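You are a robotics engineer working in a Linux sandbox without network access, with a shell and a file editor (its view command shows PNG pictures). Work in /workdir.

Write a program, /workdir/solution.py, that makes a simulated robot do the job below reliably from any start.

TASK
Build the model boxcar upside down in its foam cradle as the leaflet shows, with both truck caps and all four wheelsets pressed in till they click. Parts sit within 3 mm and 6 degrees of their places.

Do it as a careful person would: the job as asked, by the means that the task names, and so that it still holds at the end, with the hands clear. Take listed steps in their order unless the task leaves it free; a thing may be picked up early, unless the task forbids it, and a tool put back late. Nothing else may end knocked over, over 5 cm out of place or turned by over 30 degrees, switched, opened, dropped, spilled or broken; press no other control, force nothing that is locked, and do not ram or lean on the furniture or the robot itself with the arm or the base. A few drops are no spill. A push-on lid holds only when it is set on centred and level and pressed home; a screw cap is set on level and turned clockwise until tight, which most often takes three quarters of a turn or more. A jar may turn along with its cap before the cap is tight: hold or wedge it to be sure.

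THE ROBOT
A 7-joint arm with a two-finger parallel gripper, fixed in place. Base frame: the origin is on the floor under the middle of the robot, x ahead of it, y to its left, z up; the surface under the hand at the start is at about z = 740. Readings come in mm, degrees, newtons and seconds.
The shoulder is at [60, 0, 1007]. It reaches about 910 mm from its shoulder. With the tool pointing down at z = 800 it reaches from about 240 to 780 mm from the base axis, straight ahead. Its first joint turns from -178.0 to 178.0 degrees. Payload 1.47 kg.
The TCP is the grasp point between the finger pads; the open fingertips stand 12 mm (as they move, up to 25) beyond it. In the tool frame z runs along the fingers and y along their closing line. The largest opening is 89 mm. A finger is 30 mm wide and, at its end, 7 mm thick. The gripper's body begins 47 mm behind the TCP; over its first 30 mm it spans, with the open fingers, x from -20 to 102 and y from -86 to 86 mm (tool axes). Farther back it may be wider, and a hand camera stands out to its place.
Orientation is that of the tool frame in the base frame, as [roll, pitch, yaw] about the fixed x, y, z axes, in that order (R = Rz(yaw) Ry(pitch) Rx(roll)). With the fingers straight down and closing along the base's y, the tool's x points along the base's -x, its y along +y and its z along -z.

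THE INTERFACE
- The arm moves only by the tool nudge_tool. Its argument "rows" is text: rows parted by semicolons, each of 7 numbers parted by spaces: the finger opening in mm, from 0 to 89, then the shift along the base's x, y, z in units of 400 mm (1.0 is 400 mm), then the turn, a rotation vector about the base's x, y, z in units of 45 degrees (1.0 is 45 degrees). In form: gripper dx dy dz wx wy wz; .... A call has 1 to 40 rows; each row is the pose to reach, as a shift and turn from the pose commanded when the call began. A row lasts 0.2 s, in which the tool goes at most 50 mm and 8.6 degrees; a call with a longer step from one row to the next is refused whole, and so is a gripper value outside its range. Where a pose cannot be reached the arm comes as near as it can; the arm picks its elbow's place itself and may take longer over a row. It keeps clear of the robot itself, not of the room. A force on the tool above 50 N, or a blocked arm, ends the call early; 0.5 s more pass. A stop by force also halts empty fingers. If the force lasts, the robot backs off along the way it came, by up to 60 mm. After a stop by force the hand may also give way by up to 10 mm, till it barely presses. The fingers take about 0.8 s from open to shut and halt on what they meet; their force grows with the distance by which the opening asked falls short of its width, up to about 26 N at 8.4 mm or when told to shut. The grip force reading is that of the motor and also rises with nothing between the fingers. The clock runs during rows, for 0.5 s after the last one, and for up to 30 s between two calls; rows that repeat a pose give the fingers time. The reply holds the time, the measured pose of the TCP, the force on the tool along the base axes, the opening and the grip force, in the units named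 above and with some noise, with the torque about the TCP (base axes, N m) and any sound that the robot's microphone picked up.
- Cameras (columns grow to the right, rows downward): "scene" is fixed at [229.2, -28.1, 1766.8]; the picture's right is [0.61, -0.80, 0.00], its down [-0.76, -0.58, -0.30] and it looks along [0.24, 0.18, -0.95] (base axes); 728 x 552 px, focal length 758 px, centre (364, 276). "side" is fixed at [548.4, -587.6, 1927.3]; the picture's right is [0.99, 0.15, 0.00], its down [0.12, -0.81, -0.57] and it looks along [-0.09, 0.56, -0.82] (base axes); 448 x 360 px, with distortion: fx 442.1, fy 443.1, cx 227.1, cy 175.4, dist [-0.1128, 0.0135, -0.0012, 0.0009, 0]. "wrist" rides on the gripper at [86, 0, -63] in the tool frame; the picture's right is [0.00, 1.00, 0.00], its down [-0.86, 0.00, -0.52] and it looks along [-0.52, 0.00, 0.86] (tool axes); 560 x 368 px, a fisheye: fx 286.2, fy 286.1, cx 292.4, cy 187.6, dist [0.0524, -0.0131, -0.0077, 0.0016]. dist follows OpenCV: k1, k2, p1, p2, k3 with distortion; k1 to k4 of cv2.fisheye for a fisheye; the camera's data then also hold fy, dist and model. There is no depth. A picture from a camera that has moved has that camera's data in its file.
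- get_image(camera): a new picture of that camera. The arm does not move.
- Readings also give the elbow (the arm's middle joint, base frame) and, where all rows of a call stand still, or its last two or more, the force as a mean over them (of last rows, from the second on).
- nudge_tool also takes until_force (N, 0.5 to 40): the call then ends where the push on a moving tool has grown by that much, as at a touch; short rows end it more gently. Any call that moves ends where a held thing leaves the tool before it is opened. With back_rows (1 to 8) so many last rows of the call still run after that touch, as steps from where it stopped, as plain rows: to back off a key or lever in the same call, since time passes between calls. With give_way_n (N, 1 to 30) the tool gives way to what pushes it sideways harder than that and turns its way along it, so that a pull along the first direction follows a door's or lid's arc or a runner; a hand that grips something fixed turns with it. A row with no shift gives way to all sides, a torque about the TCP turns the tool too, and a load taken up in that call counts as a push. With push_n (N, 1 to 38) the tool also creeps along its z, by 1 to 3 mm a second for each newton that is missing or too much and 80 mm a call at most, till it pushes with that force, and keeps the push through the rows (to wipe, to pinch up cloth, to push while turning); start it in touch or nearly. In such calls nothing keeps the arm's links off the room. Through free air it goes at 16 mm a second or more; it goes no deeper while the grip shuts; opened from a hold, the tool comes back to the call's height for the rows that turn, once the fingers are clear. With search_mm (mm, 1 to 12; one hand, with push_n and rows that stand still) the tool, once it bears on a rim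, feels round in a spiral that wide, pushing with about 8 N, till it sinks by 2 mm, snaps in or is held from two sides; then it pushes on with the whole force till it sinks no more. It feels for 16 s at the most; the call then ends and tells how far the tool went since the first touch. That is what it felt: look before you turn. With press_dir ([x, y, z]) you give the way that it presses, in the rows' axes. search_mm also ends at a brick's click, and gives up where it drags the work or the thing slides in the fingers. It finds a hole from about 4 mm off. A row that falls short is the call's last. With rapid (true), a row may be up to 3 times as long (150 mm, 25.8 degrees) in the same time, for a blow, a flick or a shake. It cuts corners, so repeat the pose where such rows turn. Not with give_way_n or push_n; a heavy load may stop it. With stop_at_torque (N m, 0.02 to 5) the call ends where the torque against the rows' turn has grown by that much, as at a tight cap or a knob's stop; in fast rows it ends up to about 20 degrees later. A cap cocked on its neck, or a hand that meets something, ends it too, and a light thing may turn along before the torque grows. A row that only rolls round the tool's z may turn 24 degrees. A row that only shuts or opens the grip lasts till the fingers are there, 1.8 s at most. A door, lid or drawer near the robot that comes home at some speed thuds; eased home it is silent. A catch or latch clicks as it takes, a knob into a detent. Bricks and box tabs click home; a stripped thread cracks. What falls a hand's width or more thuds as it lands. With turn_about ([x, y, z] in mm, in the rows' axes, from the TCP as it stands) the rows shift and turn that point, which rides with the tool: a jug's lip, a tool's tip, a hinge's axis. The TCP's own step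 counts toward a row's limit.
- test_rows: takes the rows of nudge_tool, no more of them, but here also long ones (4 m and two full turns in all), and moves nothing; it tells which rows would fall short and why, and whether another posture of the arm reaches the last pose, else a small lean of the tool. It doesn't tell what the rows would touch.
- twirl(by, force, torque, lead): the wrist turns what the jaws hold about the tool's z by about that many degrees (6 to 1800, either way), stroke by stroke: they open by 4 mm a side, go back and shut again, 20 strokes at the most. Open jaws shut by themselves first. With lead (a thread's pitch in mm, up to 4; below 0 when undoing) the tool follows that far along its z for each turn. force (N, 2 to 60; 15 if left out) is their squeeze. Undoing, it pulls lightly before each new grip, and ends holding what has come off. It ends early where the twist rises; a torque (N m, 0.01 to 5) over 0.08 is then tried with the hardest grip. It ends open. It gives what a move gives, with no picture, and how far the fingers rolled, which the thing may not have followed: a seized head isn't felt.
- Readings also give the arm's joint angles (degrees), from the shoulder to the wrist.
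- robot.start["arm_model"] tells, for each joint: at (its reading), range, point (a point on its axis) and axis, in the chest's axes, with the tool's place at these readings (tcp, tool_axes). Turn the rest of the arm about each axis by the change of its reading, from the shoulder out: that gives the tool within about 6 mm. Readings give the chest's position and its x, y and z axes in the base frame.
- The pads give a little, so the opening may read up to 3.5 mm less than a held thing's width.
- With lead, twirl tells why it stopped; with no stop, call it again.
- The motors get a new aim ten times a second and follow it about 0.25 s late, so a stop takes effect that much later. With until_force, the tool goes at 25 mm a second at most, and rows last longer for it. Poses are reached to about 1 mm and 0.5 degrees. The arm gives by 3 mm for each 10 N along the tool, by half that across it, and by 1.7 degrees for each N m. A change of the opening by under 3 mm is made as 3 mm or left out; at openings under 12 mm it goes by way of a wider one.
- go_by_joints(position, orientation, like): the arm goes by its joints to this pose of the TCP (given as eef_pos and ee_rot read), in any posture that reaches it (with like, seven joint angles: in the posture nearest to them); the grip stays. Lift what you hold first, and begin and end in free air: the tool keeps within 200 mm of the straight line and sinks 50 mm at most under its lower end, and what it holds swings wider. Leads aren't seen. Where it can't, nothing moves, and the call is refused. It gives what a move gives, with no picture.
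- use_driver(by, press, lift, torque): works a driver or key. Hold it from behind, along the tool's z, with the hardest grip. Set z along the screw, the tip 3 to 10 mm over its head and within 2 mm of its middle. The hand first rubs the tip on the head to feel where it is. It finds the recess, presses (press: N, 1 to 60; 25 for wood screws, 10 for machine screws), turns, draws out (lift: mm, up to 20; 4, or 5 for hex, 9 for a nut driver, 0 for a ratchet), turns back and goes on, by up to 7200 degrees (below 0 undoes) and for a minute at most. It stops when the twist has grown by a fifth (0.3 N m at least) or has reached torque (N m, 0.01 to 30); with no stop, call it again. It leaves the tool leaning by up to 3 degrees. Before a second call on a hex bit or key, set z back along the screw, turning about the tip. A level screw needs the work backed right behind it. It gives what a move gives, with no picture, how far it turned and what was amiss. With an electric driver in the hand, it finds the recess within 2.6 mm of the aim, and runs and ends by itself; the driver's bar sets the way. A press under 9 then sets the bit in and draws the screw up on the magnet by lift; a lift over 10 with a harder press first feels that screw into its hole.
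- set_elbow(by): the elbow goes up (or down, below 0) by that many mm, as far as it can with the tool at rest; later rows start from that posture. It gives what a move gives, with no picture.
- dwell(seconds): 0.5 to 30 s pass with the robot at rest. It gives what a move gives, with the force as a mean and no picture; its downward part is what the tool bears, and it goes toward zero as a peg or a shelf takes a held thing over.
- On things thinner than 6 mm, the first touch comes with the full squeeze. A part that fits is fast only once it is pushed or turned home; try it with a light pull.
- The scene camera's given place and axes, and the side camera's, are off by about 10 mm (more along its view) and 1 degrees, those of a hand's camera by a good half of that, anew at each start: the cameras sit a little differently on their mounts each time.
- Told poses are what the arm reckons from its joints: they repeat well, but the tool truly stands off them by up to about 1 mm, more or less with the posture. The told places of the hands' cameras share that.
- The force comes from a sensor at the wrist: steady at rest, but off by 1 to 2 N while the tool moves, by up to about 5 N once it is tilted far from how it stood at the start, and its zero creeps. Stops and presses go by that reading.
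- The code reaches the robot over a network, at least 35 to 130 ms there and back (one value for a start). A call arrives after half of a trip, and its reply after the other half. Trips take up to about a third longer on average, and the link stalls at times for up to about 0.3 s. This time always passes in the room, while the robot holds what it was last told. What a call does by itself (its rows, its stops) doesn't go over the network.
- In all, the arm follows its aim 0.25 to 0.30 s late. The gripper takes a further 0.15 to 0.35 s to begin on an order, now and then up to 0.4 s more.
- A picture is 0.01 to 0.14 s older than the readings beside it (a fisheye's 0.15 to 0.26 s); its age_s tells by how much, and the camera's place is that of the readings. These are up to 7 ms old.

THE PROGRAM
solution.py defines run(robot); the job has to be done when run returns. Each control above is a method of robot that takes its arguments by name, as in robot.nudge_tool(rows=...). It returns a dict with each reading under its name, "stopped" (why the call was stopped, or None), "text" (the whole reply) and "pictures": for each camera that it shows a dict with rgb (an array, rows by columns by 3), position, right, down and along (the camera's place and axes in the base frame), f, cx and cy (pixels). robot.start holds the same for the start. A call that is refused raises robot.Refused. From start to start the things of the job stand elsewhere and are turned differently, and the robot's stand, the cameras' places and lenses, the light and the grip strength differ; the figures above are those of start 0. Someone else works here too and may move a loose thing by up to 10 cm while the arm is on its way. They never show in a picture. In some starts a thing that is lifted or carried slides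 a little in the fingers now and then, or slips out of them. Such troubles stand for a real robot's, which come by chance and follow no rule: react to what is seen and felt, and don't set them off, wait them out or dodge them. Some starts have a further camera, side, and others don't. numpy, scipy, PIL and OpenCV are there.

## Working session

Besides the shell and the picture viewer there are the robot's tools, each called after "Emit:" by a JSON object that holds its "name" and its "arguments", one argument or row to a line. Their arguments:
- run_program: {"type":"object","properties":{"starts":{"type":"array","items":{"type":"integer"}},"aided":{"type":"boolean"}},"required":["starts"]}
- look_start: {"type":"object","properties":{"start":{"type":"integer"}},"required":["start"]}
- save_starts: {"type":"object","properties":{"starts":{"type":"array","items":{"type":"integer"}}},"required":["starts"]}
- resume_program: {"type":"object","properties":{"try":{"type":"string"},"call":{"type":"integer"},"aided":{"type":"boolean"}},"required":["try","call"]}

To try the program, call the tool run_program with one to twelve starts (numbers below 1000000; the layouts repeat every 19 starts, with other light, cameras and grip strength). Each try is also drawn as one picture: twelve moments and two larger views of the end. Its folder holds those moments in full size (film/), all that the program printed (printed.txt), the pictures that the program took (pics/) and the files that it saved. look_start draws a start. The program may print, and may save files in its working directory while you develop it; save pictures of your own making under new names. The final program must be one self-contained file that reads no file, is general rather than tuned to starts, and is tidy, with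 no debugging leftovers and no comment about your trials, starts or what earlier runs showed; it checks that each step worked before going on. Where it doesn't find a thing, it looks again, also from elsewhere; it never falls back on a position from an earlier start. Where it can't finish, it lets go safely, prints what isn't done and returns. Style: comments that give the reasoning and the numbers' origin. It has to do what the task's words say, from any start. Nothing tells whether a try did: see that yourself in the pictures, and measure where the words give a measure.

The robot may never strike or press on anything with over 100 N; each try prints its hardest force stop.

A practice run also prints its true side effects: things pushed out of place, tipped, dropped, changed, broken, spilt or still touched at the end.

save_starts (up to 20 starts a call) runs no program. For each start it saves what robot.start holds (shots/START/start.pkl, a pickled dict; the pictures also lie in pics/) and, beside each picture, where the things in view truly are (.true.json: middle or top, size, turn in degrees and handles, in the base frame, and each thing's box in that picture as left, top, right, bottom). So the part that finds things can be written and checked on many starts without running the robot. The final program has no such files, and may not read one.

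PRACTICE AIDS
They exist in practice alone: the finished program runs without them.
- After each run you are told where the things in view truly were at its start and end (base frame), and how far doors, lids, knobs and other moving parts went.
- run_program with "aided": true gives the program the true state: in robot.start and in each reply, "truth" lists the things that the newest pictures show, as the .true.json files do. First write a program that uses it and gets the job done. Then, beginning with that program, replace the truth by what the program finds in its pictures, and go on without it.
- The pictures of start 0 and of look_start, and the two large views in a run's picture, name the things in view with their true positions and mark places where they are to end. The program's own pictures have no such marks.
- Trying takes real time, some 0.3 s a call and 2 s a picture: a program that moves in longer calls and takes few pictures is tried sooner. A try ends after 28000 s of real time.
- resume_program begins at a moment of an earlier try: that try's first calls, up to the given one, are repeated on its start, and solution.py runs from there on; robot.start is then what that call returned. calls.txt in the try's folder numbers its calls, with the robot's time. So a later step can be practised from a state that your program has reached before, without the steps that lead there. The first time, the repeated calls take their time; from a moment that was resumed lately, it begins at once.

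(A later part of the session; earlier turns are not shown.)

```bash
cd /workdir && cat src/d_fit.py src/e_room.py
```

```text
# ---------------------------------------------------------------- fitting shapes to pictures

class Guess:
    """A pose to be fitted, with the spread of what is known beforehand (mm and degrees, own axes)."""

    def __init__(self, T, spread):
        self.T, self.prior, self.spread = T.copy(), T.copy(), np.array(spread, float)


def told_pose(picture):
    axes = np.c_[picture["right"], picture["down"], picture["along"]]
    return pose(picture["position"], Rotation.from_matrix(axes).as_matrix())


class View:
    """A picture with its lens, the tool's pose and the opening of the fingers at that moment."""

    def __init__(self, picture, tool, mount, opening=None):
        self.rgb = np.asarray(picture["rgb"], np.float32)[..., :3]
        self.focal = np.array([picture["f"], picture.get("fy", picture["f"])])
        self.centre = np.array([picture["cx"], picture["cy"]])
        self.fisheye = picture.get("model") == "fisheye"
        self.dist = np.array(picture.get("dist", np.zeros(5)), float)
        self.tool, self.mount, self.opening = tool, mount, opening
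        self.slack = Guess(np.eye(4), [1e-4] * 6)
        # The root evens out the grain. Differences of hue count double: they have a third of the grain.
        tones = cv2.GaussianBlur(np.sqrt(self.rgb + 8) * 16, (0, 0), 0.5)
        self.tones = 2 * tones - tones.mean(-1, keepdims=True)

    def tensor(self):
        """The structure tensor: the local means of gx gx, gx gy and gy gy, over all colours."""
        gx, gy = (cv2.Sobel(self.tones, -1, *order) / 8 for order in ((1, 0), (0, 1)))
        return cv2.GaussianBlur(np.dstack([(a * b).sum(-1) for a, b in ((gx, gx), (gx, gy), (gy, gy))]), (0, 0), 1)

    def camera(self):
        return self.tool @ self.slack.T @ self.mount.T

    def project(self, points):
        """Pixels for points in the camera's frame."""
        x, z, k = points[..., :2], points[..., 2:], self.dist
        if self.fisheye:
            t = np.arctan2(norm(x)[..., None], z)
            q = unit(x) * t * (1 + k[0] * t**2 + k[1] * t**4 + k[2] * t**6 + k[3] * t**8)
        else:
            q = x / np.maximum(z, 1e-3)
            r2 = np.minimum(norm(q)[..., None] ** 2, 2.0)
            q = q * (1 + k[0] * r2 + k[1] * r2**2 + k[4] * r2**3)
        return q * self.focal + self.centre

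    def pixels(self, points):
        """Pixels for points in the base frame."""
        return self.project(apply(inv(self.camera()), points))

    def framed(self, uv, margin=3):
        height, width = self.rgb.shape[:2]
        inside = (uv >= margin).all(-1) & (uv <= np.array([width, height]) - 1 - margin).all(-1)
        # The fisheye's corners are black from about 1.05 focal lengths out.
        return inside & (norm((uv - self.centre) / self.focal) < 1.0)


def sample(image, uv):
    """Bilinear samples of a picture at an array of pixels."""
    x = np.clip(uv[..., 0], 0, image.shape[1] - 1.001)
    y = np.clip(uv[..., 1], 0, image.shape[0] - 1.001)
    i, j = y.astype(int), x.astype(int)
    a, b = (y - i)[..., None], (x - j)[..., None]
    return ((image[i, j] * (1 - b) + image[i, j + 1] * b) * (1 - a)
            + (image[i + 1, j] * (1 - b) + image[i + 1, j + 1] * b) * a)


def sharpness(tensor, normals, grain):
    """How much of the change in the picture runs along these normals, 0 to 1; little if it is faint."""
    (xx, xy, yy), (x, y) = np.moveaxis(tensor, -1, 0), np.moveaxis(normals, -1, 0)
    return (xx * x * x + 2 * xy * x * y + yy * y * y) / (xx + yy + grain)


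class Sighting:
    """One shape in one view. Its guess is in the tool's frame if it is held, else in the base frame.

    The screens are other sightings in that view which may stand in front of it.
    """

    def __init__(self, view, shape, guess, held=False, screens=()):
        self.view, self.shape, self.guess, self.held, self.screens = view, shape, guess, held, list(screens)

    def in_camera(self):
        camera = self.view.mount.T if self.held else self.view.camera()
        return inv(camera) @ self.guess.T

    def outline(self):
        """Finds the edge points in sight, their pixels, and the outward normals in the picture."""
        view, T = self.view, self.in_camera()
        rows, outer, self.index = self.shape.seen_edges(inv(T)[:3, 3])
        points = apply(T, rows[:, 0])
        uv = view.project(points)
        seen = view.framed(uv) & (points[:, 2] > 10)
        screens = [(s.shape, s.in_camera()) for s in self.screens]
        if view.opening is not None:
            screens.append((finger_screen(round(view.opening)), inv(view.mount.T)))
        for shape, S in screens:
            seen[seen] = ~shape.hides(apply(inv(S), points[seen]), inv(S)[:3, 3])
        rows, points, self.uv = rows[seen], points[seen], uv[seen]
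        self.points, self.outer, self.index = rows[:, 0], outer[seen], self.index[seen]
        along = view.project(points + 0.1 * rows[:, 1] @ T[:3, :3].T) - self.uv
        outward = view.project(points + 0.1 * (rows[:, 2] + rows[:, 3]) @ T[:3, :3].T) - self.uv
        self.normals = unit(along[:, ::-1] * [1, -1])
        self.normals *= np.where((self.normals * outward).sum(1) < 0, -1, 1)[:, None]
        # Points that crowd on one pixel (far or foreshortened edges) share a single vote.
        self.share = np.minimum(1.0, norm(along) * 10 * self.shape.spacing / 2)
        return self

    def contrast(self, steps):
        """The change of colour per pixel across each edge point, at these distances from it."""
        uv = self.uv[:, None] + self.normals[:, None] * steps[:, None]
        across = self.normals[:, None] * 0.5
        along = across[..., ::-1] * [2, -2]
        change = sum(sample(self.view.tones, uv + k * along + across)
                     - sample(self.view.tones, uv + k * along - across) for k in (-1, 0, 1))
        return norm(change) / 3

    def match(self, reach):
        """Pairs each edge point with the likeliest edge in the picture within so many pixels."""
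        self.outline()
        steps = np.arange(-np.ceil(reach) - 1, np.ceil(reach) + 1.1, 0.5)
        c = self.contrast(steps)
        peaks = (c[:, 1:-1] >= c[:, :-2]) & (c[:, 1:-1] > c[:, 2:])
        k = 1 + np.argmax(peaks * np.sqrt(c[:, 1:-1]) * np.exp(-(steps[1:-1] / reach) ** 2), axis=1)
        i = np.arange(len(k))
        before, peak, after = c[i, k - 1], c[i, k], c[i, k + 1]
        self.gaps = steps[k] + 0.25 * np.clip((after - before) / (2 * peak - before - after + 1e-6), -1, 1)
        self.targets = self.uv + self.normals * self.gaps[:, None]
        # Grain and soft shadows change by up to 3 levels a pixel, true edges by 6 and more.
        self.strength = peaks.any(1) * peak**4 / (peak**4 + 5.0**4)
        self.weights = self.strength * self.share * np.where(self.outer, 1.0, 0.3)

    def equations(self, scale):
        """The residuals, their robust weights, and their slopes by each guess that they depend on."""
        view, T = self.view, self.in_camera()
        points = apply(T, self.points)
        uv = view.project(points)
        residuals = ((self.targets - uv) * self.normals).sum(1)
        slope = np.stack([((view.project(points + 0.01 * e) - uv) * self.normals).sum(1) * 100
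                          for e in np.eye(3)], axis=1)

        def by_twist(frame):
            g = slope @ frame[:3, :3]
            return np.c_[g, np.radians(np.cross(apply(inv(frame), points), g))]

        slopes = {self.guess: by_twist(T), view.mount: -by_twist(np.eye(4))}
        if not self.held:
            slopes[view.slack] = -by_twist(inv(view.mount.T))
        return residuals, self.weights / (1 + (residuals / scale) ** 2) ** 2, slopes

    def leads(self, moves):
        """Poses, of those that these moves lead to, that put the most of the shape on edges; best first."""
        if not len(self.outline().points):
            return
        start, moves = self.guess.T, np.array(moves)
        every = len(self.points) // 200 + 1
        points = np.c_[self.points, np.ones(len(self.points))][::every]
        uv = self.view.project(np.einsum("nij,mj->nmi", (self.in_camera() @ moves)[:, :3], points))
        tensor = cv2.remap(self.view.tensor, uv.astype(np.float32), None, cv2.INTER_LINEAR)
        scores = sharpness(tensor, self.normals[::every], 20) ** 2 @ self.share[::every]
        while scores.max() > 0:
            best = scores.argmax()
            yield start @ moves[best]
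            scores[norm(uv - uv[best]).max(1) < 5] = 0

    def hunt(self, moves, tries=3):
        """Fits the guess from where it is and from the best leads, and keeps the likeliest outcome."""
        guess, start, results = self.guess, self.guess.T, []
        for T in [start, *itertools.islice(self.leads(moves), tries)]:
            guess.T = guess.prior = T
            fit([self], [guess], (3, 2, 1.5))
            results.append((self.evidence() - 2 * min(norm((guess.T - start)[:3, 3]), 2), guess.T))
        guess.T = guess.prior = max(results, key=lambda result: result[0])[1]

    def swivel(self):
        """Turns the guess about its z to where the shape lies best on the edges."""
        self.guess.T = self.guess.prior = next(self.leads([flat(yaw=yaw) for yaw in range(-25, 26)]), self.guess.T)

    def evidence(self):
        """A vote for each edge point that lies on an edge of its own direction, and some off for the others."""
        self.match(1.5)
        aligned = sharpness(sample(self.view.tensor, self.targets), self.normals, 4)
        return self.share @ (self.strength * aligned * np.exp(-self.gaps**2) - 0.25)

    def agreement(self):
        """The share of the outline that lies within about a pixel of an edge in the picture."""
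        self.match(1.5)
        votes = self.share * self.outer
        return (votes * self.strength * np.exp(-self.gaps**2 / 2)).sum() / max(votes.sum(), 8.0)


def fit(sightings, guesses, reaches=(5, 3, 2, 1.5, 1.5)):
    """Moves the guesses till the shapes lie on their edges: Gauss-Newton with a shrinking search."""
    at = {g: slice(6 * k, 6 * k + 6) for k, g in enumerate(guesses)}
    for reach in reaches:
        for sighting in sightings:
            sighting.match(reach)
        for _ in range(3):
            H = np.diag(np.concatenate([g.spread**-2.0 for g in guesses]))
            b = H @ np.concatenate([untwist(inv(g.T) @ g.prior) for g in guesses])
            for sighting in sightings:
                residuals, weights, slopes = sighting.equations(0.8 * reach)
                slopes = {g: J for g, J in slopes.items() if g in at}
                for g, J in slopes.items():
                    b[at[g]] += J.T @ (weights * residuals)
                    for h, K in slopes.items():
                        H[at[g], at[h]] += J.T @ (K * weights[:, None])
            step = np.linalg.solve(H, b)
            for g in guesses:
                g.T = g.T @ twist(step[at[g]])
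    return np.sqrt(np.diag(np.linalg.inv(H))).reshape(-1, 6)


# ---------------------------------------------------------------- clearance
# A block is a box in space, as four rows: its middle and its three half edges.

def block(x0, x1, y0, y1, z0, z1):
    low, high = np.array([x0, y0, z0], float), np.array([x1, y1, z1], float)
    return np.vstack([(low + high) / 2, np.diag(abs(high - low) / 2)])


def placed(T, blocks):
    moved = np.reshape(blocks, (-1, 4, 3)) @ T[:3, :3].T
    moved[:, 0] += T[:3, 3]
    return moved


def bounds(solid):
    return block(*np.c_[solid.corners.min(0), solid.corners.max(0)].ravel())


@functools.lru_cache(None)
def blocks_of(shape):
    return np.array([bounds(solid) for solid in shape.solids])


def parting(a, b, axes):
    """The widest gap between blocks a and b along any of these axes; below 0 where they overlap."""
    def along(rows):
        return abs(axes @ np.swapaxes(rows, -1, -2)).sum(-1)

    gaps = along(a[..., :1, :] - b[..., :1, :]) - along(a[..., 1:, :]) - along(b[..., 1:, :])
    return np.where(norm(axes) > 0.5, gaps, -np.inf).max(-1)


def clearance(moving, standing, enough=25.0):
    """The least gap between two sets of blocks, by the separating axis test."""
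    near = parting(moving[:, None], standing[None], unit(standing[None, :, 1:])) < enough
    if not near.any():
        return enough
    a, b = (blocks[k] for blocks, k in zip((moving, standing), np.nonzero(near)))
    A, B = unit(a[:, 1:]), unit(b[:, 1:])
    across = np.cross(A[:, :, None], B[:, None]).reshape(-1, 9, 3)
    across = unit(across) * (norm(across) > 1e-3)[..., None]
    return min(enough, parting(a, b, np.concatenate([A, B, across], axis=1)).min())


@functools.lru_cache(256)
def finger_blocks(opening):
    tip, y = tip_length(opening), opening / 2
    return np.array([block(-15, 15, s * y, s * (y + thick), tip - top, tip - foot)
                     for s in SIDES for foot, top, thick in FINGER])


SHOULDER = np.array([60.0, 0.0, 1007.0])


class Posture:
    """How the arm stands, with its elbow up, for a pose of the tool. The sizes are the arm model's."""

    UPPER_ARM, FOREARM = 297.7, 351.2  # from axis to axis
    # The palm, the camera, the last joint and the wrist's bend; measured from afar, with 4 mm to spare.
    HAND = np.array([block(-24, 24, -58, 58, -77, -45), block(-44, 44, -61, 61, -150, -77),
                     block(0, 105, -24, 24, -100, -45), block(-52, 52, -52, 52, -300, -150)])
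    WRIST = block(-50, 70, -55, 55, -50, 55)
    LINK = block(-48, 48, -108, 55, -330, 48)  # the forearm bows out to the right

    def __init__(self, tool):
        self.tool, along = tool, tool[:3, 2]
        # The wrist bends about an axis 247 mm up the tool and 76 mm off it, towards the forearm.
        centre = foot = tool[:3, 3] - 247 * along
        for _ in range(4):
            ray = centre - SHOULDER
            span, outward = norm(ray), unit(ray * [1, 1, 0])
            cosine = (self.FOREARM**2 + span**2 - self.UPPER_ARM**2) / (2 * self.FOREARM * span)
            # The forearm's axis runs 12.75 degrees steeper than the line from the elbow to the wrist.
            slope = np.arccos(min(cosine, 1)) + np.radians(12.75) - np.arcsin(ray[2] / span)
            forearm = outward * np.cos(slope) - UP * np.sin(slope)
            offset = unit(forearm - along * (forearm @ along))
            centre = foot - 76 * offset
        self.centre, self.outward, self.forearm, self.offset = centre, outward, forearm, offset
        self.left = cross(offset, along)
        self.wind = np.degrees(np.arctan2(-offset @ tool[:3, 1], offset @ tool[:3, 0]))  # the last joint
        # The arm spans 649 mm when straight. A wrist that is nearly straight or rolled over may flip,
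        # which would swing the forearm about.
        self.sound = (150 < span < 636 and forearm @ along < np.cos(np.radians(15))
                      and self.left @ cross(UP, outward) > 0)

    def blocks(self, opening):
        wrist = pose(self.centre, np.c_[self.offset, self.left, -self.tool[:3, 2]])
        link = pose(self.centre, np.c_[cross(self.left, self.forearm), self.left, self.forearm])
        return np.vstack([placed(self.tool, np.vstack([finger_blocks(opening), self.HAND])),
                          placed(wrist, self.WRIST), placed(link, self.LINK)])


# The cradle is fixed to the bench, so the furniture is known once the body has been found. The
# bench's frame lies on the table under the body's middle, with x along the body to the right and
# y towards the wall. Each block has about 5 mm to spare.
TABLE_LOW, TABLE_HIGH = np.array([-395.0, -214.0]), np.array([430.0, 207.0])
CRADLE = np.array([block(-126, 126, -40, 40, 0, 29), block(-115, 115, -29, 29, 0, BODY_HEIGHT)]
                  + [block(s * POST - 4, s * POST + 4, -4, 4, 0, BODY_HEIGHT + POST_HEIGHT) for s in SIDES])
FURNITURE = np.array([
    block(-900, 1200, 202, 400, -700, 1200),  # wall
    block(-900, -410, -215, 400, -700, 1200),  # shelving on the left
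    block(429, 700, -43, 2, 0, 90), block(429, 700, 28, 75, 0, 118),  # bridge piers on the right
    block(440, 700, -120, -70, 0, 66), block(478, 700, -214, -120, 0, 90),  # abutment, signal
    block(490, 1200, -70, 207, 0, 330)])  # the next kit with its leaflet
TABLE_TOP = block(-410, 1200, -214, 207, -60, -3)  # sunk by 3 mm, as fingertips may come right down

# The leaflet leans back by 18 degrees. Its frame lies on the middle of its foot, with z up the sheet.
LEAFLET_LEAN = pose(turn=spin("x", -18))
LEAFLET_WIDTH, LEAFLET_HEIGHT = 420.0, 305.0


def leaflet_blocks(foot, spare=4.0):
    """The sheet, and its prop behind it as four steps."""
    x = LEAFLET_WIDTH / 2 + spare
    prop = [block(-x, x, 23 * k + 25, 140, 0, 72 * k + 72) for k in range(4)]
    return np.vstack([placed(foot @ LEAFLET_LEAN, block(-x, x, -3, 30, 0, LEAFLET_HEIGHT + 4)), placed(foot, prop)])
```

```bash
cd /workdir && cat src/f_arm.py src/g_pilot.py
```

```text
# ---------------------------------------------------------------- the arm

class Trouble(Exception):
    """A step did not work; the text says why."""


def swing_and_heading(tool):
    """Splits the tool's turn into a heading, followed by a swing (a rotation vector) off the plumb."""
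    axis = np.cross(-UP, tool[:3, 2])
    swing = unit(axis) * np.arctan2(norm(axis), -tool[2, 2])
    return swing, yaw_of(Rotation.from_rotvec(-swing).as_matrix() @ tool[:3, :3])


def stride(start, end, step, wound=None):
    """Poses from start (left out) to end, turning the way that keeps the last joint in its range."""
    (swing0, heading0), (swing1, heading1) = swing_and_heading(start), swing_and_heading(end)
    wind0, wind1 = Posture(start).wind, Posture(end).wind
    if wound is not None:
        wind0 = wound + wrap(wind0 - wound)
    # Heading and wind add up to the arm's bearing, which changes by less than half a turn.
    turn = wrap(heading1 + wind1 - heading0 - wind0) + wind0 - wind1
    if abs(wrap(heading1 - heading0)) < 8:
        turn = wrap(heading1 - heading0)
    degrees = np.hypot(turn, np.degrees(norm(swing1 - swing0)))
    count = int(max(1, np.ceil(norm(end[:3, 3] - start[:3, 3]) / step), np.ceil(degrees / 7)))
    return [pose(start[:3, 3] + t * (end - start)[:3, 3],
                 Rotation.from_rotvec(swing0 + t * (swing1 - swing0)).as_matrix() @ downward(heading0 + t * turn))
            for t in np.arange(1, count + 1) / count]


class Arm:
    """Moves in absolute poses. The robot's rows count from the pose last commanded, the aim."""

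    def __init__(self, robot):
        self.robot, self.heard = robot, []
        self.note(robot.start)
        self.aim, self.opening = self.tool, min(89.0, self.width)
        self.told_mount = inv(self.tool) @ told_pose(robot.start["pictures"]["wrist"])
        self.mount = Guess(self.told_mount, [8, 8, 8, 0.6, 0.6, 0.6])

    def note(self, reply):
        self.tool = pose(reply["eef_pos"], Rotation.from_euler("xyz", reply["ee_rot"], degrees=True).as_matrix())
        self.width, self.stopped = reply["width"], reply["stopped"]
        self.wound, self.elbow = reply["joint angles"][6], np.array(reply["elbow"])
        self.heard += re.findall("snap|click|pop", str(reply.get("heard")))

    def rows(self, poses):
        rows, last = [], np.zeros(3)
        for T in poses:
            turn = Rotation.from_matrix(T[:3, :3] @ self.aim[:3, :3].T).as_rotvec(degrees=True)
            # Past half a turn the rotation vector has to run on, not flip over.
            last = min(turn, turn - 360 * unit(turn), key=lambda vector: norm(vector - last))
            values = (self.opening, *(T[:3, 3] - self.aim[:3, 3]) / 400, *last / 45)
            rows.append(" ".join(f"{value:.6f}" for value in values))
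        return "; ".join(rows)

    def can_follow(self, poses):
        every = len(poses) // 40 + 1
        return "would fall short" not in self.robot.test_rows(rows=self.rows(poses[::-every][::-1]))["text"]

    def follow(self, poses, **options):
        """Runs through the poses, a row each, and tells whether nothing ended that early."""
        for k in range(0, len(poses), 36):
            some = poses[k:k + 36]
            self.note(self.robot.nudge_tool(rows=self.rows(some), **options))
            start, self.aim = self.aim, some[-1]
            miss = untwist(inv(self.aim) @ self.tool)
            if "on the row's line" in str(self.stopped):
                # Such moves are straight, and the aim stays on their line, as far along as the tool got.
                way = unit((self.aim - start)[:3, 3])
                self.aim = shifted(self.aim, way * (way @ (self.tool - self.aim)[:3, 3]))
                return False
            if self.stopped or norm(miss[:3]) > 4 or norm(miss[3:]) > 3:
                self.aim = self.tool
                return False
        return True

    def go(self, goal, step=30, rest=1, **options):
        return self.follow(stride(self.aim, goal, step, self.wound) + [goal] * rest, **options)

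    def rise(self, height, step=15):
        return self.go(shifted(self.aim, height * UP), step)

    def feel(self, shift, force, step=1.0):
        """Shifts by this much at most, and tells whether it met that force on the way."""
        self.go(shifted(self.aim, shift), step, rest=0, until_force=force)
        return bool(self.stopped)

    def push(self, force, **options):
        """Pushes along the fingers with this force. The aim sinks meanwhile, by the arm's give."""
        self.note(self.robot.nudge_tool(rows=self.rows([self.aim] * 4), push_n=force, **options))

    def ease_off(self, height):
        """Rises from a push, and takes the aim afresh from where the arm then is."""
        self.note(self.robot.nudge_tool(rows=self.rows([shifted(self.aim, k * UP) for k in np.linspace(2, height, 8)]
                                                       + [shifted(self.aim, height * UP)] * 2)))
        self.aim = self.tool

    def jaws(self, opening):
        self.opening = float(np.clip(opening, 0, 89))
        return self.follow([self.aim] * 3)

    def look(self):
        picture = self.robot.get_image(camera="wrist")["pictures"]["wrist"]
        return View(picture, told_pose(picture) @ inv(self.told_mount), self.mount, self.width)


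# ---------------------------------------------------------------- ways over the bench

class Thing:
    """A part of the kit where it was last seen."""

    def __init__(self, kind, T, score=1.0, fitted=False):
        self.kind, self.T, self.score, self.fitted = kind, T, score, fitted

    def middle(self):
        return apply(self.T, self.kind.middle)

    def blocks(self):
        return placed(self.T, blocks_of(self.kind.shape))

    def overlaps(self, other):
        """Whether the two can't both be there. Parts may lie on the holder."""
        if (self.kind is HOLDER) != (other.kind is HOLDER):
            return False
        twins = self.kind is other.kind and norm(self.middle() - other.middle()) < 10
        return twins or clearance(self.blocks(), other.blocks()) < -3


class Bench:
    """What is known of the workplace."""

    def __init__(self, body):
        self.set_body(body)
        self.leaflet = None
        self.things = []

    def set_body(self, body):
        # The wall is on the far side from the robot.
        if apply(inv(body), SHOULDER)[1] > 0:
            body = body @ flat(yaw=180)
        self.body, self.frame = body, body @ flat(z=-BODY_HEIGHT)
        self.level = self.frame[2, 3]
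        xs, ys = (np.arange(low + 5, high, 15.0) for low, high in zip(TABLE_LOW, TABLE_HIGH))
        self.cells = apply(self.frame, grid_of(xs, ys))
        self.unseen = np.ones(self.cells.shape[:2])

    def leaflet_blocks(self):
        if self.leaflet is None:  # till it is measured, all the room behind the cradle is its own
            return leaflet_blocks(self.frame @ flat(y=45), spare=120)
        return leaflet_blocks(self.leaflet)

    def fixed_blocks(self):
        return np.vstack([placed(self.frame, np.vstack([[TABLE_TOP], CRADLE, FURNITURE])), self.leaflet_blocks()])

    def blocks(self, without=()):
        return np.vstack([self.fixed_blocks()] + [t.blocks() for t in self.things if t not in without])

    def loose(self, kind):
        return [thing for thing in self.things if thing.kind is kind and not thing.fitted]

    def forget(self, thing):
        self.things = [other for other in self.things if other is not thing]

    def over_table(self, points, margin=0.0):
        xy = apply(inv(self.frame), points)[..., :2]
        return (xy > TABLE_LOW + margin).all(-1) & (xy < TABLE_HIGH - margin).all(-1)


def least(values, floor):
    """The least of the values, or None as soon as one is under the floor."""
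    result = np.inf
    for value in values:
        if value < floor:
            return None
        result = min(result, value)
    return result


class Pilot:
    """Takes the hand, and what it holds, from place to place without touching anything."""

    def __init__(self, arm, bench):
        self.arm, self.bench = arm, bench
        self.held, self.in_hand = None, None  # the thing, and its pose in the tool's frame

    def gap(self, posture, opening, obstacles):
        moving = posture.blocks(opening)
        if self.held:
            moving = np.vstack([moving, placed(posture.tool @ self.in_hand, blocks_of(self.held.kind.shape))])
        return clearance(moving, obstacles)

    def ways(self, start, goal):
        """Lists of corners, straight over or by way of the bench's front, the best first."""
        def raised(T, height):
            return shifted(T, max(0.0, self.bench.level + height - T[2, 3]) * UP)

        def plumb(T):
            """The tool swung upright under the wrist."""
            return pose((T[:3, 3] - 247 * T[:3, 2]) * [1, 1, 0] + T[2, 3] * UP, downward(swing_and_heading(T)[1]))

        def in_front(T, height, y):
            x = np.clip(apply(inv(self.bench.frame), T[:3, 3])[0], -250, 250)
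            return pose(apply(self.bench.frame, (x, y, height)), plumb(T)[:3, :3])

        def cost(corners):
            # A part is carried low, so that it has not far to fall.
            places = np.array([T[:3, 3] for T in [start] + corners])
            heights = (places[1:, 2] + places[:-1, 2]) / 2 - self.bench.level
            return norm(np.diff(places, axis=0)) @ (heights - 45 if self.held else np.ones(len(heights)))

        ways = []
        # With the TCP 72 mm up, the fingertips and a held part pass over all that lies on the table.
        for height in (72, 90, 110, 135, 170, 220):
            first, last = raised(start, height), raised(goal, height)
            ways += [[first, last, goal], [first, plumb(first), plumb(last), last, goal]]
            for y in (-85, -140):
                leave = [in_front(start, first[2, 3] - self.bench.level, y), in_front(start, height, y)]
                enter = [in_front(goal, height, y), in_front(goal, last[2, 3] - self.bench.level, y)]
                ways += [[first, *between, last, goal] for between in (enter, leave, leave + enter)]
        return sorted(ways, key=cost)

    def route(self, goal, opening):
        """The rows of the best way that is clear and in reach, or None."""
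        arm, obstacles = self.arm, self.bench.blocks(without=[self.held])
        ends = Posture(arm.aim), Posture(goal)
        tight = min(10.0, *(self.gap(posture, opening, obstacles) - 1 for posture in ends))
        refused = 0
        for corners in self.ways(arm.aim, goal):
            rows = []
            for a, b in zip([arm.aim] + corners, corners):
                if np.allclose(a, b, atol=1e-3):
                    continue
                wound = None if rows else arm.wound
                # The hand turns only with 10 mm to spare; it enters and leaves a tight spot straight and slowly.
                turns = norm(untwist(inv(a) @ b)[3:]) > 8
                gap = least((self.gap(posture, opening, obstacles) if posture.sound or not ends[0].sound else -99
                             for posture in map(Posture, stride(a, b, 10, wound))), 10 if turns else tight)
                if gap is None:
                    break
                rows += stride(a, b, 32 if gap >= 10 else 14, wound) + [b]  # the repeat keeps the corner from being cut
            else:
                if not rows or arm.can_follow(rows):
                    return rows + [goal]
                refused += 1
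                if refused == 3:
                    break
        return None

    def travel(self, goal, opening=None):
        """Goes there by a clear way, if there is one, and tells whether it arrived."""
        arm = self.arm
        for _ in range(3):
            self.raise_elbow()
            rows = self.route(goal, arm.width if opening is None else min(opening, arm.width))
            if rows is None:
                return False
            if opening is not None and opening < arm.opening:
                arm.jaws(opening)
            if arm.follow(rows):
                if opening is not None and opening != arm.opening:
                    arm.jaws(opening)
                return True
            # The robot tells of a lost part up to a call late, which is no reason to stay.
            if self.held or "left the tool" not in str(arm.stopped):
                break
        return False

    def raise_elbow(self):
        """The arm lets its elbow drift sideways, but ways are planned for an elbow that is up."""
        if abs(cross(UP, Posture(self.arm.tool).outward) @ (self.arm.elbow - SHOULDER)) > 45:
            self.arm.note(self.arm.robot.set_elbow(by=100))

    def leave_shelving(self):
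        """The hand may start among the shelves, behind their front post. It swings out round that."""
        poses = [self.arm.aim]
        while True:
            x, y, _ = apply(inv(self.bench.frame), poses[-1][:3, 3])
            if x > -250:
                break
            way = cross(Posture(poses[-1]).outward, UP) if y > -150 and x < -320 else self.bench.frame[:3, 0]
            poses.append(shifted(poses[-1], 15 * way))
        self.arm.follow(poses[1:])

    def viewpoints(self, point, distance, heading=None):
        """Poses that show this point in the part of the picture that the fingers leave free, best first."""
        # That part reaches from -6 to 43 degrees off the tool's z.
        camera = self.arm.mount.T[:3, 3]
        in_tool = camera + distance * spin("y", -20) @ UP
        wish = swing_and_heading(self.arm.aim)[1] if heading is None else heading
        outward = np.cross(unit((point - SHOULDER) * [1, 1, 0]), UP)
        options = []
        for turn, pitch, lean in itertools.product(range(0, 360, 30), (0, 20), (0, 15, 30)):
            axes = Rotation.from_rotvec(lean * outward, degrees=True).as_matrix()
            axes = axes @ downward(wish + turn) @ spin("y", pitch)
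            T = pose(point - axes @ in_tool, axes)
            slant = np.degrees(np.arccos(unit(apply(T, camera) - point)[2]))
            cost = slant + 0.3 * lean + abs(wrap(turn)) * (0.05 if heading is None else 0.5)
            options.append((cost, Posture(T)))
        obstacles = self.bench.blocks(without=[self.held])
        for _, posture in sorted(options, key=lambda option: option[0]):
            if posture.sound and abs(posture.wind) < 135 and self.gap(posture, 89, obstacles) > 20:
                yield posture.tool

    def look_at(self, point, distance, heading=None):
        """A picture of this point from about so far away, or None where the hand can't get to see it."""
        for T in itertools.islice(self.viewpoints(point, distance, heading), 4):
            if self.travel(T, 89):
                return self.arm.look()
        return None
```

```bash
cd /workdir && cat src/h_find.py src/i_grasp.py src/j_survey.py
```

```text
# ---------------------------------------------------------------- finding things

def ramp(values, low, high):
    return np.clip((values - low) / (high - low), 0, 1)


def grid_of(xs, ys):
    return np.dstack(np.broadcast_arrays(xs[None, :], ys[:, None], 0.0))


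def plan_view(view, image, points):
    """A picture's values at a grid of points, and which of them the picture shows."""
    local = apply(inv(view.camera()), points)
    uv = view.project(local).astype(np.float32)
    shown = view.framed(uv) & (unit(local)[..., 2] > 0.4)
    return cv2.remap(image, uv, None, cv2.INTER_LINEAR), shown


def redness(view):
    """0 on the table, the cradle and paper, 1 on the body's paint, whatever the colour cast."""
    r, g = view.rgb[..., 0] + 10, view.rgb[..., 1] + 10
    excess = (r - g) / (r + g)
    return ramp(excess - np.median(excess), 0.08, 0.25).astype(np.float32)


def red_oblong(views, height):
    """Where the views agree best on a red patch of the body's size at this height: (pose, score)."""
    xs, ys, step = np.arange(-300, 900, 4.0), np.arange(-900, 900, 4.0), 4.0
    points = grid_of(xs, ys) + height * UP
    red = sum(np.multiply(*plan_view(view, redness(view), points)) for view in views)
    around = grid_of(*[np.arange(-38, 39) * step] * 2)
    best = (None, -np.inf)
    for yaw in range(-90, 90, 5):
        x, y, _ = np.moveaxis(abs(around @ spin("z", yaw)), -1, 0)
        inside = (x < 114) & (y < 28)
        rim = (x < 134) & (y < 48) & ~inside
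        scores = cv2.filter2D(red, -1, inside / inside.sum() - rim / rim.sum(), borderType=cv2.BORDER_CONSTANT)
        if scores.max() > best[1]:
            best = (pose(points.reshape(-1, 3)[scores.argmax()], spin("z", yaw)), scores.max())
    return best


def body_in(view, near):
    """The body's pose as this one view has it, or None. It is first fitted to the red alone."""
    T, score = red_oblong([view], near[2, 3])
    if score < 0.4 or norm(T[:3, 3] - near[:3, 3]) > 90:
        return None
    T = T @ flat(yaw=180 * round(wrap(yaw_of(near) - yaw_of(T)) / 180))
    guess = Guess(T, [30, 30, 12, 0.6, 0.6, 10])
    in_red = copy.copy(view)
    in_red.tones = 60 * redness(view)[..., None]
    fit([Sighting(in_red, BODY, guess)], [guess], (24, 16, 10, 6, 4))
    sighting = Sighting(view, BODY, guess)
    fit([sighting], [guess], (3, 2, 1.5))
    return guess.T if sighting.agreement() > 0.5 else None


def calibrate(found, mount, near):
    """Fits the camera's mount and the body's pose, at its height, to (view, body in the camera's frame)s."""
    body = Guess(near, [30, 30, 0.001, 0.001, 0.001, 10])
    for view, seen in found:
        # Each view starts where it matches. Its slack is then drawn in to what the arm may be off by.
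        view.slack = Guess(np.eye(4), [0.4, 0.4, 0.4, 0.05, 0.05, 0.05])
        view.slack.T = inv(view.tool) @ body.T @ inv(seen) @ inv(mount.T)
    sightings = [Sighting(view, BODY, body) for view, _ in found]
    fit(sightings, [body, mount] + [view.slack for view, _ in found], (2, 2, 2, 1.5, 1.5))
    return body.T, min(s.agreement() for s in sightings)


def hidden(points, eye, blocks):
    """Which points have one of the blocks between themselves and the eye."""
    result = np.zeros(points.shape[:-1], bool)
    for middle, *halves in blocks:
        to_block = np.linalg.inv(halves).astype(np.float32)
        start = (eye - middle).astype(np.float32) @ to_block
        run = (points - eye).astype(np.float32) @ to_block + 1e-9
        t0, t1 = (-1 - start) / run, (1 - start) / run
        result |= np.maximum(np.minimum(t0, t1).max(-1), 0) < np.minimum(np.maximum(t0, t1).min(-1), 1)
    return result


def fingers_in(view):
    return placed(view.tool, [bounds(s) for s in finger_screen(round(view.opening)).blanks])


def line_score(view, points, along):
    """How well each point lies on an edge of the picture that runs in its direction: 0 to 1."""
    tensor, shown = plan_view(view, view.tensor, points)
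    normals = unit(view.pixels(points + along) - view.pixels(points))[..., ::-1] * [1, -1]
    return shown * sharpness(tensor, normals, 2) ** 6


def find_leaflet(views, bench):
    """The pose of the leaflet's foot, or None. At each of its lower corners three straight edges meet."""
    corners, merits = [], []
    for side in SIDES:
        spots = grid_of(side * np.arange(60, 360, 2.0), np.arange(42, 130, 2.0)).reshape(-1, 3)
        scores = 1.0
        for way, length in (((-side, 0, 0), 70), ((0, 1, 0), 110), (LEAFLET_LEAN[:3, 2], 150)):
            points = apply(bench.frame, spots[:, None] + np.outer(np.linspace(4, length, 16), way))
            scores *= 0.1 + sum(line_score(view, points, bench.frame[:3, :3] @ way).mean(1) for view in views)
        best = np.argsort(scores)[-500:]
        corners.append(spots[best])
        merits.append(scores[best])
    spans = corners[1][None] - corners[0][:, None]
    pairs = np.outer(*merits) * (abs(norm(spans) - LEAFLET_WIDTH) < 3)
    left, right = np.unravel_index(pairs.argmax(), pairs.shape)
    rival = pairs[norm(corners[0] - corners[0][left]) > 15].max()
    if pairs.max() <= 2 * rival:
        return None
    x, y, _ = spans[left, right]
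    return bench.frame @ flat(*(corners[0][left] + corners[1][right]) / 2, np.degrees(np.arctan2(y, x)))


SWELL = np.array([[1.0], [1.015], [1.07], [1.05]])  # takes in the cradle's dark rim


class Plan:
    """A picture laid flat on the table, as maps of how it differs from the bare table's colour."""

    STEP, HEIGHT = 1.5, 6.0

    def __init__(self, view, bench):
        self.view, self.yaw, eye = view, yaw_of(bench.frame), view.camera()[:3, 3]
        x, y, z = apply(inv(bench.frame), eye)
        xs, ys = (np.arange(max(low - 12, at - 1.3 * z), min(high + 12, at + 1.3 * z), self.STEP)
                  for at, low, high in zip((x, y), TABLE_LOW, TABLE_HIGH))
        self.points = apply(bench.frame, grid_of(xs, ys) + self.HEIGHT * UP)
        logs, shown = plan_view(view, np.log(cv2.GaussianBlur(view.rgb, (0, 0), 0.7) + 6), self.points)
        shown &= unit(eye - self.points)[..., 2] > 0.6
        fixed = np.vstack([placed(bench.frame, np.vstack([CRADLE * SWELL, FURNITURE[2:]])), fingers_in(view),
                           bench.leaflet_blocks()])
        shown[shown] = ~hidden(self.points[shown], eye, fixed)
        self.shown, self.open = shown, shown.copy()
        # The table's edge and the cradle's rim are dark lines like an axle, so no part is sought on them.
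        self.inner = bench.over_table(self.points, 6) & (abs(apply(inv(bench.frame), self.points)[..., :2]) > (132, 47)).any(-1)
        r, g, b = np.moveaxis(logs, -1, 0)
        tints = np.dstack([g, r - g, b - (r + g) / 2])
        # The table's own colour: first its median, then a local mean over what is near that median.
        table = shown & bench.over_table(self.points, 3)
        usual = np.median(tints[table], axis=0) if table.any() else np.zeros(3)
        bare = (table & (abs(tints - usual) < (0.8, 0.05, 0.06)).all(-1)).astype(np.float32)[..., None]
        sums = cv2.GaussianBlur(np.dstack([tints * bare, bare]), (0, 0), 8)
        light, red, blue = np.moveaxis(tints - (sums[..., :3] + 0.01 * usual) / (sums[..., 3:] + 0.01), -1, 0)
        grey, dark = ramp(blue, 0.05, 0.12), ramp(-light, 0.2, 0.7)
        self.maps = {UNDERFRAME: grey * dark, TRUCK: grey * ramp(-light, 0.1, 0.4),
                     WEIGHT: ramp(blue, 0.03, 0.09) * ramp(light, -0.9, -0.5), CAP: ramp(blue, 0.02, 0.08) * ramp(light, -0.25, 0.05),
                     COUPLER: ramp(red, 0.17, 0.3) * ramp(-light, 0.1, 0.3), WHEELSET: dark * ramp(-red, -0.25, -0.15),
                     HOLDER: ramp(-blue, 0.08, 0.15) * ramp(light, -0.6, -0.3)}

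    def shows(self, points, steepness):
        """Which spots of the table are in the picture, seen from at least so steeply above (a sine)."""
        corner = self.points[0, 0]
        j, i, _ = np.moveaxis(np.round((points - corner) @ spin("z", self.yaw) / self.STEP).astype(int), -1, 0)
        inside = (i >= 0) & (i < self.shown.shape[0]) & (j >= 0) & (j < self.shown.shape[1])
        steep = unit(self.view.camera()[:3, 3] - points)[..., 2] > steepness
        return inside & steep & self.shown[i * inside, j * inside]

    def worth(self, thing):
        """How far this picture is to be trusted on a thing: all of it in view, from above and near."""
        ray = self.view.camera()[:3, 3] - thing.middle()
        whole = self.shows(apply(thing.T, thing.kind.shape.corners), 0).mean()
        return whole * unit(ray)[2] ** 0.5 * (200 / max(norm(ray), 200)) ** 0.3

    def strike_out(self, thing):
        """Takes a thing that has been recognised out of the maps."""
        near = norm(self.points - thing.middle()) < norm(thing.kind.high - thing.kind.low)
        blocks = thing.blocks()
        blocks[:, 1:] += 2 * unit(blocks[:, 1:])
        self.open[near] &= ~hidden(self.points[near], self.view.camera()[:3, 3], blocks)

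    def seeds(self, kind):
        """Poses where the kind's outline from above matches its map best, with scores up to 1."""
        values = (self.maps[kind] * self.open).astype(np.float32)
        yaws = np.arange(0, kind.period or 1, 4 if kind in (UNDERFRAME, HOLDER) else 10)
        scores = np.array([cv2.filter2D(values, -1, stencil(kind, yaw), borderType=cv2.BORDER_CONSTANT)
                           for yaw in yaws])
        best = scores.max(0) * self.inner
        for _ in range(2 * kind.count + 2):
            at = np.unravel_index(best.argmax(), best.shape)
            if best[at] < 0.25:
                return
            yaw = self.yaw + yaws[scores[:, at[0], at[1]].argmax()]
            yield flat(*self.points[at] - self.HEIGHT * UP, yaw) @ flat(-kind.middle[0], 0, -kind.low[2]), best[at]
            best[norm(self.points - self.points[at]) < 14] = 0


@functools.lru_cache(None)
def stencil(kind, yaw):
    """Weights that add up what lies within a part's outline from above and take off its rim."""
    reach = int(norm((kind.high - kind.middle)[:2]) / Plan.STEP) + 5
    points = grid_of(*[np.arange(-reach, reach + 1) * Plan.STEP] * 2) @ spin("z", yaw) + kind.middle - 50 * UP
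    # A wheelset's bright wheels may be of any shade, so only its axle counts.
    solids = kind.shape.solids
    inside, whole = (np.any([s.hides(points.reshape(-1, 3), 1e5 * UP) for s in some], axis=0).reshape(points.shape[:2])
                     for some in (solids[:1] if kind is WHEELSET else solids, solids))
    near, far = (cv2.dilate(mask.astype(np.uint8), cv2.getStructuringElement(cv2.MORPH_ELLIPSE, (n, n))) > 0
                 for mask, n in ((whole, 3), (inside, 9)))
    rim = far & ~near
    return (inside / inside.sum() - rim / rim.sum()).astype(np.float32)


@functools.lru_cache(None)
def moves_within(x, y, turn):
    return [flat(dx, dy, 0, yaw) for dx in np.arange(-x, x + 1) for dy in np.arange(-y, y + 1)
            for yaw in np.unique(np.linspace(-turn, turn, 5))]


def settle(view, kind, T):
    """Fits a part that lies on the table, from about this pose: (pose, agreement of its outline)."""
    # A wheelset may lie with one wheel up on its wooden holder.
    spread = [4, 4, 1.5, 5, 0.01, 10] if kind is WHEELSET else [4, 4, 0.3, 0.01, 0.01, 10]
    sighting, size = Sighting(view, kind.shape, Guess(T, spread)), kind.high - kind.low
    sighting.hunt(moves_within(max(7, size[0] // 14), 6, min(kind.period, 360 / norm(size) * 1.2)))
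    return sighting.guess.T, sighting.agreement()


def fit_in_hand(view, kind, planned):
    """The sighting of a held part. The pads set its middle, roll and heading; along them it may have slid."""
    small, reach = kind in (CAP, WHEELSET), max(8, kind.high[0] // 4)
    guess = Guess(planned, [4, 0.4, 0.3 if small else 1, 0.3, 0.3 if small else 1, 2 if kind is COUPLER else 0.3])
    sighting = Sighting(view, kind.shape, guess, held=True)
    sighting.hunt([flat(x, 0, z) for x in np.arange(-reach, reach + 0.1, 0.5) for z in (0, -2, -4)[:1 if small else 3]], 4)
    # The picture doesn't tell how far away a small part is. A grasp is right to within 2 mm along
    # the pads, so a part that seems further off than that has slid up or down instead.
    along = (inv(planned) @ guess.T)[0, 3]
    if small and abs(along) > 2.5:
        eye = apply(inv(guess.T), view.mount.T[:3, 3])
        guess.T = guess.prior = guess.T @ pose(eye * -along / eye[0])
    return sighting


def spot(plan, bench):
    """The loose things that one picture shows."""
    view, things = plan.view, []
    for kind in KINDS:
        for T, match in plan.seeds(kind):
            # A coupler's two ends look much alike from afar.
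            ends = [T, T @ flat(2 * kind.middle[0], yaw=180)] if kind is COUPLER else [T]
            T, agreement = max((settle(view, kind, end) for end in ends), key=lambda result: result[1])
            thing = Thing(kind, T, agreement * min(1.0, match / 0.6))
            if thing.score > 0.45 and bench.over_table(thing.middle(), -5):
                sure = thing.score > 0.65
                thing.score *= plan.worth(thing)
                if sure and kind is not HOLDER:
                    plan.strike_out(thing)
                if thing.score > 0.25:
                    things.append(thing)
    return things


def notice(view, bench):
    """Brings what is known of the loose things up to date with a picture."""
    plan = Plan(view, bench)
    new = spot(plan, bench)
    bench.unseen[plan.shows(bench.cells, 0.75)] = 0
    old = [t for t in bench.things if not t.fitted]
    for thing in old[:]:
        twins = [t for t in new if t.kind is thing.kind and norm(t.middle() - thing.middle()) < 12]
        twin = max(twins, key=lambda t: t.score, default=None)
        if twin:
            new.remove(twin)
            if twin.score > 0.8 * thing.score:
                thing.T, thing.score = twin.T, twin.score
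        elif plan.shows(apply(thing.T, thing.kind.shape.corners), 0.75).all():
            if settle(view, thing.kind, thing.T)[1] < 0.6 or thing.score < 0.5:
                old.remove(thing)
    kept = []
    for thing in sorted(old + new, key=lambda t: (-t.score * t.kind.bulk() ** 0.15)):
        if not any(thing.overlaps(other) for other in kept):
            kept.append(thing)
    bench.things = [t for t in bench.things if t.fitted] + kept
    return plan


# ---------------------------------------------------------------- choosing a grasp

HOVER = 45.0  # the last picture of a part is taken from this far back along the fingers


class Grasp:
    """A way to take a part: the tool's pose in the part's frame, with the jaws shut on it.

    The tilt, about the closing line, gains reach and keeps the wrist from walls. The slide runs
    along the pads. With a skew, the pads meet the part at an angle. A part is fitted only from a
    square and upright grasp; the others serve to bring it to where there is room for that.
    """

    def __init__(self, kind, grip, turn, tilt, slide, skew):
        self.kind, self.grip, self.turn, self.skew = kind, grip, turn, skew
        self.dev = (grip.width, turn, tilt, slide, skew)
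        axes, tip_to_tcp = downward(turn + skew) @ spin("y", tilt), flat(z=-tip_length(grip.width))
        first = grip is kind.grips[0]
        self.rolls = first and kind is WHEELSET  # a tilt about the axle leaves the hold as it is
        self.fits = first and not skew and abs(slide) < 10 and (self.rolls or not tilt)
        if self.rolls:
            in_tips = flat(slide, 0, -grip.point[2]) @ tip_to_tcp
            self.in_part = pose(turn=axes) @ in_tips
            self.in_hand = inv(pose(turn=downward(turn)) @ in_tips)
            self.depth = grip.top - grip.point[2]
        else:
            # The lower corner of a tilted fingertip, 15 mm from its middle, has to stay off the floor.
            t = np.radians(tilt)
            height = max(grip.point[2], grip.floor + 15 * abs(np.sin(t)))
            self.in_part = flat(*grip.point[:2], height, turn + skew) @ flat(slide, yaw=-turn - skew)
            self.in_part = self.in_part @ pose(turn=axes) @ tip_to_tcp
            self.in_hand = inv(self.in_part) @ flat(yaw=turn * (kind is CAP))  # x runs along the pads
            self.depth = grip.top - height + slide * np.tan(t) if abs(slide) < 15 * np.cos(t) - 1.5 else 0
        # The pads' edges meet skewed faces sooner.
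        s = np.radians(abs(skew))
        self.span = (grip.width + 30 * np.sin(s)) / np.cos(s)
        self.cost = (abs(tilt) * (0.3 if self.rolls else 1) + slide**2 / 6 + 2 * abs(skew)
                     + (0 if self.fits else 100 + 8 * max(0, 5 - self.depth)))

    def __str__(self): return 'w%g turn %d tilt %d slide %d skew %d' % self.dev

    def passes(self):
        """Whether the fingers get past the rest of the part."""
        fingers = placed(self.in_part, finger_blocks(self.span + 6))
        return self.rolls or not self.skew or clearance(fingers, blocks_of(self.kind.shape)) > 1

    def tool(self, T):
        """The tool's pose for a part at T. Only a grip on both wheels follows a wheelset's lean."""
        if not self.rolls:
            T = flat(*apply(T, self.grip.point * [1, 1, 0]), yaw_of(T)) @ flat(*self.grip.point * [-1, -1, 0])
        return T @ self.in_part


@functools.lru_cache(None)
def grasps_of(kind):
    tilts, skews = (0, 12, -12, 24, -24, 34, 43, 50), (0,) if kind is CAP else (0, 15, -15, 30, -30, 45, -45)
    ways = list(itertools.product(tilts, (0, 5, -5, 9, -9, 12, -12), skews))
    options = [Grasp(kind, grip, turn, *how) for grip in kind.grips for turn in grip.turns
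               for how in (ways[:1] if grip.exact else ways)]
    # Beyond 30 degrees of skew, only a thin wall is sure to swing in line with the pads.
    sound = [grasp for grasp in options if grasp.depth > 2.4 and (abs(grasp.skew) < 45 or grasp.grip.width < 10)]
    return sorted(sound, key=lambda grasp: grasp.cost)


def room_for(tool, opening, obstacles):
    """The least gap around the hand on its way in and up, or -inf where the arm can't do that."""
    way = [tool @ flat(z=-back) for back in (0, HOVER / 2, HOVER)] + [shifted(tool, 30 * UP)]
    moving = []
    for posture in map(Posture, way):
        if opening > 89 or not posture.sound or abs(posture.wind) > 168:
            return -np.inf
        moving.append(posture.blocks(opening))
    return clearance(np.vstack(moving), obstacles)


def ranked_grasps(thing, bench, dearest=np.inf, without=()):
    """The few best grasps that have room, as (cost, grasp, opening)."""
    obstacles, options = bench.blocks(without=[thing, *without]), []
    for grasp in grasps_of(thing.kind):
        if grasp.cost > (options[3][0] if len(options) > 3 else dearest):
            break
        tool = grasp.tool(thing.T)
        for play in (12, 6):
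            room = room_for(tool, grasp.span + play, obstacles)
            if room > 0.5 and grasp.passes:
                wind = abs(Posture(tool).wind)
                cost = grasp.cost + 8 * max(0, 3.3 - room) + 12 - play + 0.02 * wind + 2 * max(0, wind - 145)
                options = sorted(options + [(cost, grasp, grasp.span + play)], key=lambda option: option[0])
            if not -5 < room < 3:
                break
    return options[:4]


def drags(thing, bench):
    """Ways to pull a part to open ground with the shut fingertips on its top: (tool, shift), the best first."""
    kind, obstacles = thing.kind, bench.blocks(without=[thing])
    beside, pulls = obstacles[1:], []  # all but the table
    snug = min(1.0, clearance(thing.blocks(), beside) - 0.5)
    for heading, length in itertools.product(range(0, 360, 15), (30, 50, 75)):
        shift = length * spin("z", heading)[:, 0]
        way = [Thing(kind, shifted(thing.T, t * shift)) for t in np.linspace(0.1, 1, 10)]
        gap = least((clearance(there.blocks(), beside, 70) for there in way), snug)
        if gap is not None and bench.over_table(way[-1].middle(), 25):
            reach = norm((way[-1].middle() - SHOULDER)[:2])
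            pulls.append((clearance(way[-1].blocks(), beside, 70) - 0.3 * length - max(0, reach - 620), shift))
    tops = [middle + t * max(halves[:2], key=norm) + halves[2] for middle, *halves in blocks_of(kind.shape)
            for t in (0, -0.7, 0.7) if (middle + halves[2])[2] > kind.high[2] - 0.1]
    for tilts in ((0, 12, -12), (24, 34)):
        for _, shift in sorted(pulls, key=lambda pull: -pull[0])[:12]:
            for tilt, top, heading in itertools.product(tilts, tops, range(0, 360, 20)):
                # A tilted fingertip bears with its lower edge.
                tool = pose(apply(thing.T, top), downward(heading) @ spin("y", tilt))
                tool = tool @ flat(14 * np.sign(tilt), 0, -tip_length(0))
                if least((room_for(shifted(tool, t * shift), 0, obstacles) for t in (0, 1, 0.5)), 2):
                    yield tool, shift


# ---------------------------------------------------------------- getting to know the bench

TABLE_HEIGHT = 740.0  # as told; the body is then touched to get its true height


def first_glance(pictures):
    """The body's rough pose from the pictures of cameras that have not been calibrated."""
    views = [View(picture, told_pose(picture), Guess(np.eye(4), np.ones(6))) for picture in pictures]
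    return red_oblong(views, TABLE_HEIGHT + BODY_HEIGHT)


def locate_body(arm):
    """Finds the body, and with it the true mount of the hand's camera: (pilot, views, body in each)."""
    body, _ = first_glance(arm.robot.start["pictures"].values())
    pilot, views, found = Pilot(arm, Bench(body)), [], []
    bench = pilot.bench
    pilot.leave_shelving()
    # Views from opposite sides tell an offset of the camera from an offset of the body.
    for distance, turn in ((260, 90), (190, 0), (190, 180), (260, 0), (260, 180)):
        view = pilot.look_at(bench.body[:3, 3], distance, yaw_of(bench.body) + turn)
        seen = body_in(view, bench.body) if view else None
        if seen is not None:
            if not found:
                bench.set_body(flat(*seen[:2, 3], bench.body[2, 3], yaw_of(seen)))
            found.append((view, inv(view.camera()) @ seen))
        if len(found) == 3:
            break
    else:
        raise Trouble("the boxcar's body was not found")
    bench.set_body(calibrate(found, arm.mount, bench.body)[0])
    above = bench.body @ pose((0, 0, tip_length(0) + 12), downward(180))
    if not (pilot.travel(above, 0) and arm.feel(-22 * UP, TOUCH)):
        raise Trouble("the body could not be touched")
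    touched = flat(*bench.body[:2, 3], arm.tool[2, 3] - tip_length(0), yaw_of(bench.body))
    arm.rise(30)
    arm.jaws(89)
    bench.set_body(calibrate(found, arm.mount, touched)[0])
    return pilot, found


def survey(pilot, found):
    """Looks over the whole table. The far views of the body also fix its heading better."""
    bench, views = pilot.bench, []
    # Six views from 270 mm cover the table; the first and the last take in the leaflet's corners.
    for x, y in ((-290, 80), (-280, -110), (-90, -120), (110, -120), (310, -110), (320, 80)):
        views.append(pilot.look_at(apply(bench.frame, (x, y, 0)), 270))
    views = [view for view in views if view]
    found = found + [(view, inv(view.camera()) @ bench.body) for view in views]
    bench.set_body(calibrate(found, pilot.arm.mount, bench.body)[0])
    for x, y, distance in ((-250, 40, 330), (250, 40, 330), (-200, 20, 230), (200, 20, 230)):
        bench.leaflet = find_leaflet(views, bench)
        if bench.leaflet is not None:
            break
        view = pilot.look_at(apply(bench.frame, (x, y, 0)), distance)
        views += [view] if view else []
    for view in views:
        notice(view, bench)


def search(pilot, kind, near=None):
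    """Looks where it hasn't looked, then everywhere again from nearer, till such a part is seen."""
    bench = pilot.bench
    if near is not None:
        bench.unseen[norm((bench.cells - near)[..., :2]) < 170] = 1
    for distance in (230, 250, 180):
        free = ~hidden(bench.cells + UP, bench.frame[:3, 3] + 1e5 * UP, bench.fixed_blocks())
        for _ in range(14):
            unseen = cv2.GaussianBlur(bench.unseen * free, (0, 0), 3) * bench.unseen * free
            if unseen.max() < 0.05:
                break
            if near is not None:
                unseen = unseen * np.exp(-norm((bench.cells - near)[..., :2]) / 80)
            point = bench.cells.reshape(-1, 3)[unseen.argmax()]
            bench.unseen[norm(bench.cells - point) < 40] = 0
            view = pilot.look_at(point, distance)
            if view:
                notice(view, bench)
            dbg('search', kind.name, apply(inv(bench.frame), point)[:2], len(bench.loose(kind)))
            if bench.loose(kind):
                return
        bench.unseen[:] = 1
    raise Trouble(f"no loose {kind.name} was found")
```

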